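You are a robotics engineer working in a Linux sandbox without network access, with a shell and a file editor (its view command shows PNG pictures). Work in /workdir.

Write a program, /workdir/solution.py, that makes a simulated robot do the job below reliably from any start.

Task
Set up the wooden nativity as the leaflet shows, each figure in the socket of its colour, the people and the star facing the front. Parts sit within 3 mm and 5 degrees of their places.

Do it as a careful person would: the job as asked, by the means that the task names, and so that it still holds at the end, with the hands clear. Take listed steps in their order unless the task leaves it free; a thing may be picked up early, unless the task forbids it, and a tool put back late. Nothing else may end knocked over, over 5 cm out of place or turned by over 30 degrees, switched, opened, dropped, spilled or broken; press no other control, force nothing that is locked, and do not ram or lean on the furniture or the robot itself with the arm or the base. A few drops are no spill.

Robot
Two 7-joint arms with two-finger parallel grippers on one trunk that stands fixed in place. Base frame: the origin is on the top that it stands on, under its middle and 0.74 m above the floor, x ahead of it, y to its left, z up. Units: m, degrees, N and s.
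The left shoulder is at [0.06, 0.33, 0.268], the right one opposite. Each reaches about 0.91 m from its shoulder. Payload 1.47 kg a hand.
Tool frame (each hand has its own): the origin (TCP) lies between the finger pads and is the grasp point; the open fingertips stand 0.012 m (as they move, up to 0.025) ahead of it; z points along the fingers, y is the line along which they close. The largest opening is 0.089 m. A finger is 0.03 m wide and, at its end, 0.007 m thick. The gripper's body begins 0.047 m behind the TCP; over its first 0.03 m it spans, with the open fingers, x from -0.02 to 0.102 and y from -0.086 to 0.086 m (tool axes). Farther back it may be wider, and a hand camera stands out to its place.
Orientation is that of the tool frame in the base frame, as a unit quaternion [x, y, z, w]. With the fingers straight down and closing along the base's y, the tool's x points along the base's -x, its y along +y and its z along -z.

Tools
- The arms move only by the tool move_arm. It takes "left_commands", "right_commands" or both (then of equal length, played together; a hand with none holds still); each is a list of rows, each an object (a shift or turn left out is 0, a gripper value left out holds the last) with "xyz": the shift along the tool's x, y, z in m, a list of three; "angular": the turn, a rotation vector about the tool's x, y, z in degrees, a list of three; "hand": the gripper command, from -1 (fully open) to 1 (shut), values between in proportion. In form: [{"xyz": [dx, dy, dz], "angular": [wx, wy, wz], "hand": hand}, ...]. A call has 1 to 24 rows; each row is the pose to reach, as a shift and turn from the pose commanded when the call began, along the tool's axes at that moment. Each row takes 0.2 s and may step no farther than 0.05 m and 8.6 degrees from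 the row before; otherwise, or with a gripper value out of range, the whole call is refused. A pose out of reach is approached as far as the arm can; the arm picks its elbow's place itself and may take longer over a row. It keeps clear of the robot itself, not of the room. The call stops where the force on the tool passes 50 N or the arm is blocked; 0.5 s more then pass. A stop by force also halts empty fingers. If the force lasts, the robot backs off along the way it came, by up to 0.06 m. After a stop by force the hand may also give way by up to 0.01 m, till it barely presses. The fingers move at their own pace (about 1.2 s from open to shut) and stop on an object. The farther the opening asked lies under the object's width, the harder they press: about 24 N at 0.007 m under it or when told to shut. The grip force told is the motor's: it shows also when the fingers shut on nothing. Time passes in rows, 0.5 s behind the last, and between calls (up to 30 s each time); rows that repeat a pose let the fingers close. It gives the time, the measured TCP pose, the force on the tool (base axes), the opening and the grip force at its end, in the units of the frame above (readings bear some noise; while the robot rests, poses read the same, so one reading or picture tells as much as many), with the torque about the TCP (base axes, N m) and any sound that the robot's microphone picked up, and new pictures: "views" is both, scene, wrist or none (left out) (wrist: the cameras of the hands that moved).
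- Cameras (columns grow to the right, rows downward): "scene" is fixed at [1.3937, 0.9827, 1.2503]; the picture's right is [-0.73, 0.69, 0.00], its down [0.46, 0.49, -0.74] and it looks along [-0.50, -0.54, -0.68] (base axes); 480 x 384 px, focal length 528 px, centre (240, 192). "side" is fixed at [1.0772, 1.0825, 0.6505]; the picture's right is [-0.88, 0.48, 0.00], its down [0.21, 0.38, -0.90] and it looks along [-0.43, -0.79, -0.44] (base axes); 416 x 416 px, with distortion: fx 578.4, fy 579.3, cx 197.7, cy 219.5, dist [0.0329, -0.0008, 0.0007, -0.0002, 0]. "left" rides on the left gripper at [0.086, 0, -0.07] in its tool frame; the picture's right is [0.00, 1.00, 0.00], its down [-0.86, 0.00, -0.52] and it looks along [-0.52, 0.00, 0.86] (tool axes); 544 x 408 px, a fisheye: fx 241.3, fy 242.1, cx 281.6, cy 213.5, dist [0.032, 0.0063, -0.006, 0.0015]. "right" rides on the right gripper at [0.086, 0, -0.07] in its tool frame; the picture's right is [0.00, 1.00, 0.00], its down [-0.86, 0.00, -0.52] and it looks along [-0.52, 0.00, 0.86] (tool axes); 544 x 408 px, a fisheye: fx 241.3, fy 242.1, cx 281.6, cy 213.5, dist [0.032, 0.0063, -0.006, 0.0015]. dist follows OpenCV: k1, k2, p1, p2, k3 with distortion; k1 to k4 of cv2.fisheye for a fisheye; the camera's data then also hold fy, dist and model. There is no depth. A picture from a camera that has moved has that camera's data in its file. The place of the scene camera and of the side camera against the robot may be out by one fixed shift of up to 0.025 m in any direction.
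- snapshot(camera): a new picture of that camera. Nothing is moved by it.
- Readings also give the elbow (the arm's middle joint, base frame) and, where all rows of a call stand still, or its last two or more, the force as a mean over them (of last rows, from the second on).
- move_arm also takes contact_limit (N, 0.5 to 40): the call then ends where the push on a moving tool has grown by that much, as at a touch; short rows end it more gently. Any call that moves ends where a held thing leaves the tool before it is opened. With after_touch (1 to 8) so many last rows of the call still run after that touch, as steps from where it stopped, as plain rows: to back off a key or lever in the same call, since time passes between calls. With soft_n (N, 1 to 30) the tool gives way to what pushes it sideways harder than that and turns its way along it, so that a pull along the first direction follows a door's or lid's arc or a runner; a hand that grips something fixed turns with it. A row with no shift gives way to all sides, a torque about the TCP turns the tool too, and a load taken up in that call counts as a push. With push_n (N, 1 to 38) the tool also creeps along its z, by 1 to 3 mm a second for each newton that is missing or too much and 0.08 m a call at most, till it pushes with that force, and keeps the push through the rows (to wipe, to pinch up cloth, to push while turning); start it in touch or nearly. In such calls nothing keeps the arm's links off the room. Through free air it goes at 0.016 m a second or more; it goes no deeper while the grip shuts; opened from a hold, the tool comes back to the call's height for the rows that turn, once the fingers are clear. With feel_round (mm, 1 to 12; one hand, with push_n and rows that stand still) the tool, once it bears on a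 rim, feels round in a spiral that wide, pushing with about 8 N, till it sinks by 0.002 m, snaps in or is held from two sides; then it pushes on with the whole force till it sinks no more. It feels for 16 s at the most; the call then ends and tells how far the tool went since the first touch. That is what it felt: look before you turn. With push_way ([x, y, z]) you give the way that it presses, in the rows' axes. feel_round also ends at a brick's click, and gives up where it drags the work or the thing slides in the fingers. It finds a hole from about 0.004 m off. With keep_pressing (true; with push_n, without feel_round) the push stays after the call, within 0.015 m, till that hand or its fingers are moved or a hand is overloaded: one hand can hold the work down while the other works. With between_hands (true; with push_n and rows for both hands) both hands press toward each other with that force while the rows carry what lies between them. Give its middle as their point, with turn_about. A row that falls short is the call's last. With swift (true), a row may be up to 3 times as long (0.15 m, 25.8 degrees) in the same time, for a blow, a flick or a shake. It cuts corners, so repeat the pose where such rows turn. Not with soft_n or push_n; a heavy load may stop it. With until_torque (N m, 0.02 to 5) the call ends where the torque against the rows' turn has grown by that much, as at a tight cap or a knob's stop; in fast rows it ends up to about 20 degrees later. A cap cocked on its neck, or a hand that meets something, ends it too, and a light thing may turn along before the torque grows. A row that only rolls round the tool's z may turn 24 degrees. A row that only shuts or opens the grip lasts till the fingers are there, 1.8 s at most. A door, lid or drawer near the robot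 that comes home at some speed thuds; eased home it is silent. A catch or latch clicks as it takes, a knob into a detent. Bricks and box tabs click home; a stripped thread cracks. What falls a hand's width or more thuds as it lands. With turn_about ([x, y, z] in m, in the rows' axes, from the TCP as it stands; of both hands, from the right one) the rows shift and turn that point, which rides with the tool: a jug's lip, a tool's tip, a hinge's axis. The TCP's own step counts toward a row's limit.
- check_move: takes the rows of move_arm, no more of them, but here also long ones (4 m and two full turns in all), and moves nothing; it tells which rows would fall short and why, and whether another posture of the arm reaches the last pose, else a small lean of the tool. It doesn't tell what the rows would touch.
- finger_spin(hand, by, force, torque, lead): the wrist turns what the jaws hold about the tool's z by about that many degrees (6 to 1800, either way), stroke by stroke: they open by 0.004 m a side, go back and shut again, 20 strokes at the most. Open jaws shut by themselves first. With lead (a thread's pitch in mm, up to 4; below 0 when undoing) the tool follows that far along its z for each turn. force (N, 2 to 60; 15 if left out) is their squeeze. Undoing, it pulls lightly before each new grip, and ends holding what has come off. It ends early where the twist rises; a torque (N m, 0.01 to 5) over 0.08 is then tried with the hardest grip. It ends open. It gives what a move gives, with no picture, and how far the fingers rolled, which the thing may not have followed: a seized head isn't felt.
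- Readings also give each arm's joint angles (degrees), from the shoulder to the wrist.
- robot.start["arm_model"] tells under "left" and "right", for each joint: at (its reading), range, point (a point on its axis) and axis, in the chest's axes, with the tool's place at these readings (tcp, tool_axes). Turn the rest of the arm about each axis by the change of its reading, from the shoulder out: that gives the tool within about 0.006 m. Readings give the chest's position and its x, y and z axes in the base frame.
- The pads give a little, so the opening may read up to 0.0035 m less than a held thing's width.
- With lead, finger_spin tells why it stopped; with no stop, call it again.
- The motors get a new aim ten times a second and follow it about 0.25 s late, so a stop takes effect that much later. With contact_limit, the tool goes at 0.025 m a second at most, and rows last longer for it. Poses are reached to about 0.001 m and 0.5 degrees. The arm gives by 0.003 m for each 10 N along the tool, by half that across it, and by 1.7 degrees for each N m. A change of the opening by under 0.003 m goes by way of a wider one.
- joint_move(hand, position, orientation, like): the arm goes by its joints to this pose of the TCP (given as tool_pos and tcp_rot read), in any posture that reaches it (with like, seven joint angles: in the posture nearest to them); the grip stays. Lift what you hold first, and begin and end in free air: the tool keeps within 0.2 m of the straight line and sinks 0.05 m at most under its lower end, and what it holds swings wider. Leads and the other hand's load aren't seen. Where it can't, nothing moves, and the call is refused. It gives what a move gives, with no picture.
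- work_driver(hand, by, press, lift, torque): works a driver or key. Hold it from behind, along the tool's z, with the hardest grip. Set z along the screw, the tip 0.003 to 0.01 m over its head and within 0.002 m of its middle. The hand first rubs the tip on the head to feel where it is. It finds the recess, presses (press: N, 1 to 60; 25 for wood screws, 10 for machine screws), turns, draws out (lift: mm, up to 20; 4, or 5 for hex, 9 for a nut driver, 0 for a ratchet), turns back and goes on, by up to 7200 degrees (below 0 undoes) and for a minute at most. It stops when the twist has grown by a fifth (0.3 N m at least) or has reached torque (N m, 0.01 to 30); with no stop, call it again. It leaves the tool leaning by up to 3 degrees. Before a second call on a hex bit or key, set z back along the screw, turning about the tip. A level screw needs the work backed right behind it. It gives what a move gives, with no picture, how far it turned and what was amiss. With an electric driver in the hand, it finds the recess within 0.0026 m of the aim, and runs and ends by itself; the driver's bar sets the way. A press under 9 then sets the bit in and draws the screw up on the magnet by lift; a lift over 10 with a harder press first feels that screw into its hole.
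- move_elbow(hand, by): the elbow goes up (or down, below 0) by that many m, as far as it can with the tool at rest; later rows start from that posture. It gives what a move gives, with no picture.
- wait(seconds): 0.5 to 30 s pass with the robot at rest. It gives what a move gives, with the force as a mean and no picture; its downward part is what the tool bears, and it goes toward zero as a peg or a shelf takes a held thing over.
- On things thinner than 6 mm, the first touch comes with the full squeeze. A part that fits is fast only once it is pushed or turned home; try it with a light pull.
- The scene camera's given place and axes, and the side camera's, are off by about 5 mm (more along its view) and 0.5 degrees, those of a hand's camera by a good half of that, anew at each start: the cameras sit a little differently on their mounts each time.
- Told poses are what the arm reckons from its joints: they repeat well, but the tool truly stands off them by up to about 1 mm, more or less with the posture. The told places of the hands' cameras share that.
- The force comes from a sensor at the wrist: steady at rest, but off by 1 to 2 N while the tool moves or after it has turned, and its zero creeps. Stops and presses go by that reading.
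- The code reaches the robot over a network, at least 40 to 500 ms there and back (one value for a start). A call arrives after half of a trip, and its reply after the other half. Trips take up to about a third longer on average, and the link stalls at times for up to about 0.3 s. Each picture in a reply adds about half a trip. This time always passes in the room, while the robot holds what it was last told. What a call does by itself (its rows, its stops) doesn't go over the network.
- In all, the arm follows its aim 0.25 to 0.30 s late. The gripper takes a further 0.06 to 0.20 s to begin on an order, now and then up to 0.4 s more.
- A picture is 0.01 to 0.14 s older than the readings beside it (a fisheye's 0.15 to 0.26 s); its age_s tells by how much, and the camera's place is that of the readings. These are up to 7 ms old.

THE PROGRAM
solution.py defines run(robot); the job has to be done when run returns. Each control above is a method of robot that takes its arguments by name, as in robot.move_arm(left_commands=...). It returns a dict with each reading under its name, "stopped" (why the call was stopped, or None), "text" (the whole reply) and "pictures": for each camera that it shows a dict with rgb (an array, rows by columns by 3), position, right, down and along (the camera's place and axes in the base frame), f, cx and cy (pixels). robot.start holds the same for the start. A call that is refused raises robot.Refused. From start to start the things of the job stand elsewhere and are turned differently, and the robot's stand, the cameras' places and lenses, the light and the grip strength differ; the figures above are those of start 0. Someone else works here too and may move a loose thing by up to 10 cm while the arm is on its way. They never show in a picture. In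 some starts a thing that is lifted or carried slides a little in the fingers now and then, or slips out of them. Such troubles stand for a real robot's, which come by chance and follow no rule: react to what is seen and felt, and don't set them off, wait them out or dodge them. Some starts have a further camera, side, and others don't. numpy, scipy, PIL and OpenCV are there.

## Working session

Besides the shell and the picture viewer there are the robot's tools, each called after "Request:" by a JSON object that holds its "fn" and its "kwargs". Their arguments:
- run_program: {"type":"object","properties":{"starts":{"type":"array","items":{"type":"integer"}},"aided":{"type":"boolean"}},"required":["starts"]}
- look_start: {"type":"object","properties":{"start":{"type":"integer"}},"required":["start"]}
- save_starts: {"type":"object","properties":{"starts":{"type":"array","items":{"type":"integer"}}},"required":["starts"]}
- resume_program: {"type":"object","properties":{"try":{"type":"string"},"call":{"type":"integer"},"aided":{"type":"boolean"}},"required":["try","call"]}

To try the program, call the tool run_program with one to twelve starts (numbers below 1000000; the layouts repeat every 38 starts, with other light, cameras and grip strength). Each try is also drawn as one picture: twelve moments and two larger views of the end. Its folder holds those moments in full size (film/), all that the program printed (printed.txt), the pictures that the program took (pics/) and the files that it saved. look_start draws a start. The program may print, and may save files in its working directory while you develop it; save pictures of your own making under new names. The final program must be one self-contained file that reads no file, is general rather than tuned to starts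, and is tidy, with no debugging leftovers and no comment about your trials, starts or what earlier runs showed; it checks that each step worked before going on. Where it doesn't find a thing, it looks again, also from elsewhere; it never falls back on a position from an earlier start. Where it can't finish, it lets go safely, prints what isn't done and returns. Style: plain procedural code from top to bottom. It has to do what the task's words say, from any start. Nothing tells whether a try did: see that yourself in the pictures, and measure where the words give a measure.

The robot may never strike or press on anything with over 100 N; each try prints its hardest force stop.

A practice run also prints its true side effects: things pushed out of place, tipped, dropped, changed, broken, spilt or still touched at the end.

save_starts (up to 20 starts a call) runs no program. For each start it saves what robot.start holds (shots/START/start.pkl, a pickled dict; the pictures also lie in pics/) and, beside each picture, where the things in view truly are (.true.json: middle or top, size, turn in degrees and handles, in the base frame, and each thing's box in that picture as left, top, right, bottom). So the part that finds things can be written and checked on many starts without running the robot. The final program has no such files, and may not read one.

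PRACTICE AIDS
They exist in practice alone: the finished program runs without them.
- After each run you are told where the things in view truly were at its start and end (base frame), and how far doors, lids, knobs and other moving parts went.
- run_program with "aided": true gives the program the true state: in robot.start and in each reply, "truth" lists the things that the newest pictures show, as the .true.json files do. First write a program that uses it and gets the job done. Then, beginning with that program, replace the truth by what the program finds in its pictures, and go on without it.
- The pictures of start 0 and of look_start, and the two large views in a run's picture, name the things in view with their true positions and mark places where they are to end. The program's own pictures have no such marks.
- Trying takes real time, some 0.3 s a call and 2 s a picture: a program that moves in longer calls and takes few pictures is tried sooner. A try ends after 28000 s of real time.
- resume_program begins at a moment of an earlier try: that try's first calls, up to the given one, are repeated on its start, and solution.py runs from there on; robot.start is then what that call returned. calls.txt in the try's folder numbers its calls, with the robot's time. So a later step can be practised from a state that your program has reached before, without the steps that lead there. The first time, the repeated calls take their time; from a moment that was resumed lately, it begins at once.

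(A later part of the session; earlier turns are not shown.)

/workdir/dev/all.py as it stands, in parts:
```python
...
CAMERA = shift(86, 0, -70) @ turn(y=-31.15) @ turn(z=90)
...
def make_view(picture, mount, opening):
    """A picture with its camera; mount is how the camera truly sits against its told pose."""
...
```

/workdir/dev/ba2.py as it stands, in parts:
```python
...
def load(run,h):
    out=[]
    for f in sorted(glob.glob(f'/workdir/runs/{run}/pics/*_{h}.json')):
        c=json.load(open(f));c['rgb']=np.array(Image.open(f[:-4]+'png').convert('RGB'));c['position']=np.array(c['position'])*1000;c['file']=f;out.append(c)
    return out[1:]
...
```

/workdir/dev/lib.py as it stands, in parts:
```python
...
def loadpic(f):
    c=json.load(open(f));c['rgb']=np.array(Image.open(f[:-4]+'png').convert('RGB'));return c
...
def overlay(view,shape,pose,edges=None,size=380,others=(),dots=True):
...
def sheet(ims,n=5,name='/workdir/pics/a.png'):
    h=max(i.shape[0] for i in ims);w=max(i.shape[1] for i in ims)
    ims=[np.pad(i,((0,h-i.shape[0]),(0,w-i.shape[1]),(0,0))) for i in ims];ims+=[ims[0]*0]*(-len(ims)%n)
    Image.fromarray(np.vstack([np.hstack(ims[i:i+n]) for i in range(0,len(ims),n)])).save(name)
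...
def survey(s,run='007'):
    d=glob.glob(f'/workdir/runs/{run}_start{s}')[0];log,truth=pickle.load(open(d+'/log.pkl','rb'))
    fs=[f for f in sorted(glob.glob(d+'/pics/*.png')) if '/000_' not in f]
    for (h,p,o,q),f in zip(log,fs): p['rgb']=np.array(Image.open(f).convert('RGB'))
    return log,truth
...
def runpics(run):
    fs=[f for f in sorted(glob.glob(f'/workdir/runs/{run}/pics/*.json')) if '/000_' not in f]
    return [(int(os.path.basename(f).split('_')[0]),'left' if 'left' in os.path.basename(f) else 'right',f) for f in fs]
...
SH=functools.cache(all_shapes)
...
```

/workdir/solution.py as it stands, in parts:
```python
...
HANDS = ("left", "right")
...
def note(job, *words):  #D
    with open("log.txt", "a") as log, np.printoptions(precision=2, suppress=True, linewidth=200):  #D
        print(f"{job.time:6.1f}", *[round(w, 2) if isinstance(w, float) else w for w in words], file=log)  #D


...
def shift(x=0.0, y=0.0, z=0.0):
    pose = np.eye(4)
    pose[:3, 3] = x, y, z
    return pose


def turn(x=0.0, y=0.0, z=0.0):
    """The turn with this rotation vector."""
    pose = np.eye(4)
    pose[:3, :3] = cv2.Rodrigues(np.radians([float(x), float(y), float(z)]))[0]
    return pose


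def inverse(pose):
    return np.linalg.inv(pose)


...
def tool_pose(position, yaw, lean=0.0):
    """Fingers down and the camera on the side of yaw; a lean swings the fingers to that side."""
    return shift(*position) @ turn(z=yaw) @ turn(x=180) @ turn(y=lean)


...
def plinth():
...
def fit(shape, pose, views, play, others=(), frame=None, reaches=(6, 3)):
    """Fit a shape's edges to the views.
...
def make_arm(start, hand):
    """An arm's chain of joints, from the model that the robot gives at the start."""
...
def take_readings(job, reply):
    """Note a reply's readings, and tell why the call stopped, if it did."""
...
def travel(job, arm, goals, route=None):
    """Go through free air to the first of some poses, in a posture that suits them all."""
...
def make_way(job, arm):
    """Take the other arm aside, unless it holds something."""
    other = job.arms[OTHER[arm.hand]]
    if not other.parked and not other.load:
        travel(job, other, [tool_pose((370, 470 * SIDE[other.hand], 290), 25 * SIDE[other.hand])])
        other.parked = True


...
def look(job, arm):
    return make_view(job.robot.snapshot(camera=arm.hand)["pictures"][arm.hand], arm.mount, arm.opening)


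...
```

Request:
{"fn": "run_program", "kwargs": {"starts": [7], "aided": true}}

```text
start 7: the program ran to its end; ended at 43 s after 39 calls; force stops 0; side effects: none; picture: runs/010_start7/film.png
truly, at the start (base frame, m): nativity plinth middle [0.513, -0.035, 0.01], turned 90.0 degrees; painted back wall middle [0.441, -0.36, 0.057], turned 93.0 degrees; little fence middle [0.494, -0.407, 0.036], turned 93.0 degrees; stable post middle [0.471, -0.468, 0.066], turned 93.0 degrees; little fence middle [0.488, -0.307, 0.036], turned 93.0 degrees; stable post middle [0.459, -0.249, 0.066], turned 93.0 degrees; straw roof middle [0.628, -0.35, 0.031], turned 93.0 degrees; flowered gable middle [0.536, -0.427, 0.035], turned -85.0 degrees; gilt star middle [0.519, -0.262, 0.03], turned 177.0 degrees; mother figure middle [0.513, 0.27, 0.042], turned 90.0 degrees; father figure middle [0.453, 0.345, 0.042], turned 90.0 degrees; angel figure middle [0.452, 0.195, 0.042], turned 90.0 degrees; red king figure middle [0.513, 0.345, 0.042], turned 90.0 degrees; green king figure middle [0.453, 0.27, 0.042], turned 90.0 degrees; purple king figure middle [0.513, 0.195, 0.042], turned 90.0 degrees; llama figure middle [0.573, 0.347, 0.044], turned 90.0 degrees
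truly, at the end (base frame, m): nativity plinth middle [0.513, -0.035, 0.01], turned 90.0 degrees; painted back wall middle [0.441, -0.36, 0.057], turned 93.0 degrees; little fence middle [0.494, -0.407, 0.036], turned 93.0 degrees; stable post middle [0.471, -0.468, 0.066], turned 93.0 degrees; little fence middle [0.488, -0.307, 0.036], turned 93.0 degrees; stable post middle [0.459, -0.249, 0.066], turned 93.0 degrees; straw roof middle [0.628, -0.35, 0.031], turned 93.0 degrees; flowered gable middle [0.536, -0.427, 0.035], turned -85.0 degrees; gilt star middle [0.519, -0.262, 0.03], turned 177.0 degrees; mother figure middle [0.513, 0.27, 0.042], turned 90.0 degrees; father figure middle [0.453, 0.345, 0.042], turned 90.0 degrees; angel figure middle [0.452, 0.195, 0.042], turned 90.0 degrees; red king figure middle [0.513, 0.345, 0.042], turned 90.0 degrees; green king figure middle [0.453, 0.27, 0.042], turned 90.0 degrees; purple king figure middle [0.513, 0.195, 0.042], turned 90.0 degrees; llama figure middle [0.573, 0.347, 0.044], turned 90.0 degrees
time: 6.0
left_tool_pos: [0.4389, 0.1471, 0.258]
left_tcp_rot: [0.001, 1.0, 0.001, 0.0]
left_wrist_force: [-0.1, -0.5, 0.1]
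left_mean force: [-0.04, -0.48, 0.2]
left_torque: [0.08, -0.02, -0.01]
left_grip_width: 0.0888
left_finger_force: 0.0
left_joint angles: [39.8, -10.6, -13.0, 123.1, -2.7, 67.3, -152.1]
left_elbow: [0.065, 0.3421, 0.5649]
right_tool_pos: [0.5605, -0.1305, 0.2302]
right_tcp_rot: [0.965, 0.261, 0.0, 0.001]
right_wrist_force: [-0.1, 0.0, 0.2]
right_mean force: [-0.13, -0.07, 0.24]
right_torque: [0.02, 0.0, 0.01]
right_grip_width: 0.0888
right_finger_force: 0.0
right_joint angles: [21.2, 13.1, 0.7, 100.3, -0.3, 66.7, -8.2]
right_elbow: [0.169, -0.2872, 0.5421]
right joints allow a turn about the tool's z of: [190.0, -170.0]
chest position: [-0.0, 0.0002, 0.2681]
chest axes: [[1.0, 0.0, 0.0], [0.0, 1.0, 0.0], [0.0, 0.0, 1.0]]
```

```bash
cd /workdir && cat runs/010_start7/log.txt | sed 's/  */ /g'
```

```text
 0.0 travel right [ 560. -130. 230.] [ 22. 13. 0. 100. -0. 67. -8.] 1 3.4 8
 3.4 [ 0.6 -0.4 -0.2] [-0.14 0.08 0.13]
 4.3 (0, 0, 0) 1 0 [] [ 0.5 -0.5 0.2] [-0.11 -0.03 0.27]
 5.1 (0, 0, 0) 1 0 [] [ 0.5 -0.5 0.2] [-0.11 -0.03 0.27]
 6.0 (0, 0, 0) 1 0 [] [ 0.5 -0.5 0.2] [-0.11 -0.03 0.27]
 7.5 (0, 0, -5) 4 0 [] [-0.1 0.1 -0.5] [-0.14 0.08 0.27]
 9.0 (0, 0, -5) 4 0 [] [-0.2 -0.1 0.1] [-0.11 -0.03 0.27]
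 10.4 (0, 0, -5) 4 0 [] [-0.2 -0.1 -0.2] [-0.14 0.08 0.27]
 11.9 (0, 0, -5) 4 0 [] [-0.1 0. -0.1] [-0.14 0.08 0.27]
 13.4 (0, 0, -5) 4 0 ['contact_limit'] [ 0.4 -0.1 -0.6] [-0.14 0.08 0.27]
 14.9 (0, 0, -5) 4 0 ['contact_limit'] [-0.1 0. -0.8] [-0.14 0.08 0.27]
 16.4 (0, 0, 0) 1 3 [] [ 0.1 0. -0.4] [-0.11 -0.03 0.27]
 17.8 (0, 0, 0) 1 3 [] [ 0.1 0. -0.4] [-0.11 -0.03 0.27]
 18.7 (0.3, 0, 0) 1 0 [] [-0.2 0. -0.4] [-0.11 -0.03 0.27]
 19.6 (0.3, 0, 0) 1 0 [] [-0.5 0. -0.4] [-0.11 -0.03 0.27]
 20.5 (0.3, 0, 0) 1 0 [] [0. 0.8 0. ] [-0.11 -0.03 0.27]
 21.3 (0.3, 0, 0) 1 0 [] [-0.4 0.7 -0.1] [-0.11 -0.03 0.27]
 22.2 (0.3, 0, 0) 1 0 [] [ 0.1 -0.4 -0.1] [-0.11 -0.03 0.27]
 23.1 (-0.3, 0, 0) 1 0 [] [ 0.4 -0.4 -0.2] [-0.11 -0.03 0.27]
 24.0 (-0.3, 0, 0) 1 0 [] [-0.3 0.6 -0.3] [-0.11 -0.03 0.27]
 24.9 (-0.3, 0, 0) 1 0 [] [ 0.1 0.5 -0.2] [-0.11 -0.03 0.27]
 25.7 (-0.3, 0, 0) 1 0 [] [-0.3 -0.2 -0.6] [-0.11 -0.03 0.27]
 26.6 (-0.3, 0, 0) 1 0 [] [ 0.1 0. -0.4] [-0.11 -0.03 0.27]
 27.5 (0, 0.3, 0) 1 0 [] [ 0. -0.4 -0.5] [-0.11 -0.03 0.27]
 28.4 (0, 0.3, 0) 1 0 [] [-0.7 0. -0.4] [-0.11 -0.03 0.27]
 29.2 (0, 0.3, 0) 1 0 [] [-0.5 -0.4 -0.3] [-0.11 -0.03 0.27]
 30.1 (0, 0, 0) 1 0 (0.2, 0, 0) [] [-0.6 -0.4 -0.3] [-0.28 -0.13 0.27]
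 31.0 (0, 0, 0) 1 0 (0.2, 0, 0) [] [-0.2 -0. -0.2] [-0.07 0.11 0.27]
 31.9 (0, 0, 0) 1 0 (0.2, 0, 0) [] [-0.3 -0. -0.2] [-0.28 0.12 0.27]
 33.0 (0, 0, 5) 2 0 [] [-0.4 -0.2 -0.2] [-0.36 -0.02 0.27]
 34.0 (0, 0, 5) 2 0 [] [-0.2 -0. 0.1] [-0.36 -0.02 0.27]
 35.1 (0, 0, 5) 2 0 [] [-0.7 -0.1 0.1] [-0.36 -0.02 0.27]
 36.0 (0, 0, -1.5) 1 0 [] [-0.7 -0.2 -0.1] [-0.28 0.12 0.27]
 36.9 (0, 0, -1.5) 1 0 [] [0. 0.5 0.2] [-0.28 0.12 0.27]
 37.7 (0, 0, -1.5) 1 0 [] [ 0. 0.4 -0.3] [-0.28 0.12 0.27]
 38.6 (0, 0, -1.5) 1 0 [] [ 0.1 0.2 -0.1] [-0.28 0.12 0.27]
 39.5 (0, 0, -1.5) 1 0 [] [0. 0.2 0.2] [-0.28 0.12 0.27]
 40.4 (0, 0, -1.5) 1 0 [] [ 0.2 0.2 -0.3] [-0.28 0.12 0.27]
 41.9 (0, 0, -5) 4 0 ['soft_n'] [0.3 0.1 0.1] [-0.28 0.12 0.27]
 43.3 (0, 0, -5) 4 0 ['soft_n'] [-0.2 -0. -0.5] [-0.28 0.12 0.27]
```

```bash
cd /workdir && cat src/*.py > solution.py && cat >> solution.py <<'E'
def run(robot):
    job=Record(robot=robot,arms={h:make_arm(robot.start,h) for h in HANDS},things={});take_readings(job,robot.start)
    arm=job.arms['right'];make_way(job,arm);aim=tool_pose((560,-60,130),0);travel(job,arm,[aim]);S=plinth();PL=shift(513,-35)@turn(z=90)
    arm.mount=shift(-3.45,1.22,.22)@turn(0,.16,-.1);first=[]
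    def go(d,n=1,rest=0,rot=(0,0,0),**k):
        nonlocal aim
        rows=[{"xyz":(aim[:3,:3].T@np.array(d)*min(i+1,n)/n/1000).tolist(),"angular":(np.array(rot)*min(i+1,n)/n).tolist()} for i in range(n+rest)]
        r=robot.move_arm(right_commands=rows,**k);take_readings(job,r);aim=shift(*d)@aim@turn(*rot)
        v=look(job,arm);f=fit(S,PL,[v],(3,3,3,.02,.02,.5));T=PL@inverse(f.pose)@v.pose
        first.append((T,v.told,aim,arm.tool))
        note(job,'aim',(aim-first[0][2])[:3,3],'told',(arm.tool-first[0][3])[:3,3],'cam told',(v.told-first[0][1])[:3,3],'plinth seen',f.change[:3],arm.joints)
    go((0,0,0))
    for _ in range(7): go((0.25,0,0))
    for _ in range(7): go((0,0.25,0))
E
```

```text
(no output)
```

Request:
{"fn": "run_program", "kwargs": {"starts": [7], "aided": true}}

```text
start 7: the program ran to its end; ended at 25 s after 32 calls; force stops 0; side effects: none; picture: runs/011_start7/film.png
truly, at the start (base frame, m): nativity plinth middle [0.513, -0.035, 0.01], turned 90.0 degrees; painted back wall middle [0.441, -0.36, 0.057], turned 93.0 degrees; little fence middle [0.494, -0.407, 0.036], turned 93.0 degrees; stable post middle [0.471, -0.468, 0.066], turned 93.0 degrees; little fence middle [0.488, -0.307, 0.036], turned 93.0 degrees; stable post middle [0.459, -0.249, 0.066], turned 93.0 degrees; straw roof middle [0.628, -0.35, 0.031], turned 93.0 degrees; flowered gable middle [0.536, -0.427, 0.035], turned -85.0 degrees; gilt star middle [0.519, -0.262, 0.03], turned 177.0 degrees; mother figure middle [0.513, 0.27, 0.042], turned 90.0 degrees; father figure middle [0.453, 0.345, 0.042], turned 90.0 degrees; angel figure middle [0.452, 0.195, 0.042], turned 90.0 degrees; red king figure middle [0.513, 0.345, 0.042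], turned 90.0 degrees; green king figure middle [0.453, 0.27, 0.042], turned 90.0 degrees; purple king figure middle [0.513, 0.195, 0.042], turned 90.0 degrees; llama figure middle [0.573, 0.347, 0.044], turned 90.0 degrees
truly, at the end (base frame, m): nativity plinth middle [0.513, -0.035, 0.01], turned 90.0 degrees; painted back wall middle [0.441, -0.36, 0.057], turned 93.0 degrees; little fence middle [0.494, -0.407, 0.036], turned 93.0 degrees; stable post middle [0.471, -0.468, 0.066], turned 93.0 degrees; little fence middle [0.488, -0.307, 0.036], turned 93.0 degrees; stable post middle [0.459, -0.249, 0.066], turned 93.0 degrees; straw roof middle [0.628, -0.35, 0.031], turned 93.0 degrees; flowered gable middle [0.536, -0.427, 0.035], turned -85.0 degrees; gilt star middle [0.519, -0.262, 0.03], turned 177.0 degrees; mother figure middle [0.513, 0.27, 0.042], turned 90.0 degrees; father figure middle [0.453, 0.345, 0.042], turned 90.0 degrees; angel figure middle [0.452, 0.195, 0.042], turned 90.0 degrees; red king figure middle [0.513, 0.345, 0.042], turned 90.0 degrees; green king figure middle [0.453, 0.27, 0.042], turned 90.0 degrees; purple king figure middle [0.513, 0.195, 0.042], turned 90.0 degrees; llama figure middle [0.573, 0.347, 0.044], turned 90.0 degrees
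```

```bash
cd /workdir && cat runs/011_start7/log.txt | sed 's/  */ /g'; cat runs/011_start7/pics/$(ls runs/011_start7/pics | grep json | tail -1) | tr -d ' \n'
```

```text
 0.0 travel left [370. 470. 290.] [-24. -27. -0. 132. -0. 75. 1.] 1 3.8 8
 3.8 travel right [560. -60. 130.] [ 28. 24. -0. 101. -0. 54. 28.] 0 4.2 8
 8.9 aim [0. 0. 0.] told [0. 0. 0.] cam told [0. 0. 0.] plinth seen [-0.23 0.37 -0.49] [ 28.3 24.3 0.1 101.5 -0.1 54.1 28.5]
 10.0 aim [0.25 0. 0. ] told [0. 0. 0.] cam told [ 0. 0. -0.1] plinth seen [-0.22 0.35 -0.54] [ 28.3 24.3 0.1 101.5 -0.1 54.1 28.5]
 11.2 aim [0.5 0. 0. ] told [0. 0. 0.] cam told [ 0. 0. -0.1] plinth seen [-0.21 0.35 -0.55] [ 28.3 24.3 0.1 101.5 -0.1 54.1 28.5]
 12.3 aim [0.75 0. 0. ] told [0. 0. 0.] cam told [ 0.1 0. -0.1] plinth seen [-0.13 0.37 -0.56] [ 28.3 24.3 0.1 101.5 -0.1 54.1 28.5]
 13.4 aim [1. 0. 0.] told [0. 0. 0.] cam told [ 0. 0. -0.1] plinth seen [-0.23 0.38 -0.54] [ 28.3 24.3 0.1 101.5 -0.1 54.1 28.5]
 14.5 aim [1.25 0. 0. ] told [0.8 0.7 0. ] cam told [ 0.8 0.7 -0.1] plinth seen [-0.22 0.4 -0.48] [ 28.3 24.5 0.1 101.2 -0.1 54.2 28.5]
 15.7 aim [1.5 0. 0. ] told [0.8 0.6 0. ] cam told [ 0.8 0.6 -0.1] plinth seen [-0.2 0.37 -0.45] [ 28.3 24.5 0.1 101.2 -0.1 54.1 28.5]
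 16.8 aim [1.75 0. 0. ] told [0.8 0.6 0. ] cam told [ 0.8 0.7 -0.1] plinth seen [-0.19 0.46 -0.44] [ 28.3 24.5 0.1 101.2 -0.1 54.1 28.5]
 17.9 aim [1.75 0.25 0. ] told [0.8 0.6 0. ] cam told [ 0.8 0.7 -0.1] plinth seen [-0.17 0.43 -0.4 ] [ 28.3 24.5 0.1 101.2 -0.1 54.1 28.5]
 19.1 aim [1.75 0.5 0. ] told [0.8 0.6 0. ] cam told [ 0.8 0.7 -0.1] plinth seen [-0.19 0.46 -0.44] [ 28.3 24.5 0.1 101.2 -0.1 54.1 28.5]
 20.2 aim [1.75 0.75 0. ] told [0.8 0.6 0. ] cam told [ 0.8 0.7 -0.1] plinth seen [-0.19 0.45 -0.44] [ 28.3 24.5 0.1 101.2 -0.1 54.1 28.5]
 21.3 aim [1.75 1. 0. ] told [0.8 0.6 0. ] cam told [ 0.8 0.7 -0.1] plinth seen [-0.19 0.44 -0.43] [ 28.3 24.5 0.1 101.2 -0.1 54.1 28.5]
 22.5 aim [1.75 1.25 0. ] told [1.4 1.3 0. ] cam told [ 1.9 1.5 -0.1] plinth seen [ 0.22 0.63 -0.38] [ 28.3 24.6 0.1 100.9 -0.1 54.3 28.5]
 23.6 aim [1.75 1.5 0. ] told [1.4 1.3 0.1] cam told [1.9 1.4 0. ] plinth seen [ 0.16 0.44 -0.39] [ 28.3 24.6 0.1 100.9 -0.1 54.2 28.5]
 24.7 aim [1.75 1.75 0. ] told [1.4 1.3 0.1] cam told [1.9 1.4 0. ] plinth seen [ 0.17 0.47 -0.37] [ 28.3 24.6 0.1 100.9 -0.1 54.2 28.5]
{"position":[0.6482,-0.0587,0.1995],"right":[-0.0011,-1.0,-0.0019],"down":[-0.8578,0.0,0.514],"along":[-0.514,0.0021,-0.8578],"f":241.3,"cx":281.6,"cy":213.5,"fy":242.1,"dist":[0.032,0.0063,-0.006,0.0015],"model":"fisheye","age_s":0.216}
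```

```bash
cd /workdir/dev; cat >> lib.py <<'E'
def pic_at(run,t):
    calls={int(l.split()[0]):float(l.split()[1]) for l in open(f'/workdir/runs/{run}/calls.txt') if l.split()[0].isdigit()}
    return min(runpics(run),key=lambda p:abs(calls[p[0]]-t))
def view_at(run,t,opening=30):
    c,h,f=pic_at(run,t);m=pickle.load(open(f'/workdir/runs/{run}/survey.pkl','rb'))[1][h]
    return make_view(loadpic(f),m,opening)
E
python3 - <<'E'
from lib import *
ims=[]
for run,t,k,w,G in (('009_start7',673,'fence',8,tool_pose((0,0,60.8),180)),('009_start7',682.7,'fence',8,tool_pose((0,0,60.8),180)),('009_start1',377.2,'wall',8,tool_pose((0,0,92.8),180)),('009_start0',261,'baby',16,tool_pose((0,0,32.8),270)),('009_start7',200.9,'mother',24,tool_pose((0,0,42.9),210)),('009_start7',116,'manger',24,tool_pose((0,0,40.9),90))):
    v=view_at(run,t,w);T=v.told@inverse(CAMERA)@inverse(G)
    ims+=[overlay(v,SH()[k],T,size=380,dots=False),overlay(v,SH()[k],T,size=380)]
sheet(ims,4)
sheet([(view_at(r,t).rgb*255).astype('u1') for r,t in (('009_start7',676.1),('009_start1',377.2),('009_start1',391.3),('009_start1',397))],2,'/workdir/pics/b.png')
E
```

```text
Traceback (most recent call last):
  File "<stdin>", line 4, in <module>
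  File "/workdir/dev/lib.py", line 73, in view_at
    c,h,f=pic_at(run,t);m=pickle.load(open(f'/workdir/runs/{run}/survey.pkl','rb'))[1][h]
          ~~~~~~^^^^^^^
  File "/workdir/dev/lib.py", line 71, in pic_at
    return min(runpics(run),key=lambda p:abs(calls[p[0]]-t))
  File "/workdir/dev/lib.py", line 71, in <lambda>
    return min(runpics(run),key=lambda p:abs(calls[p[0]]-t))
                                             ~~~~~^^^^^^
KeyError: 613
```

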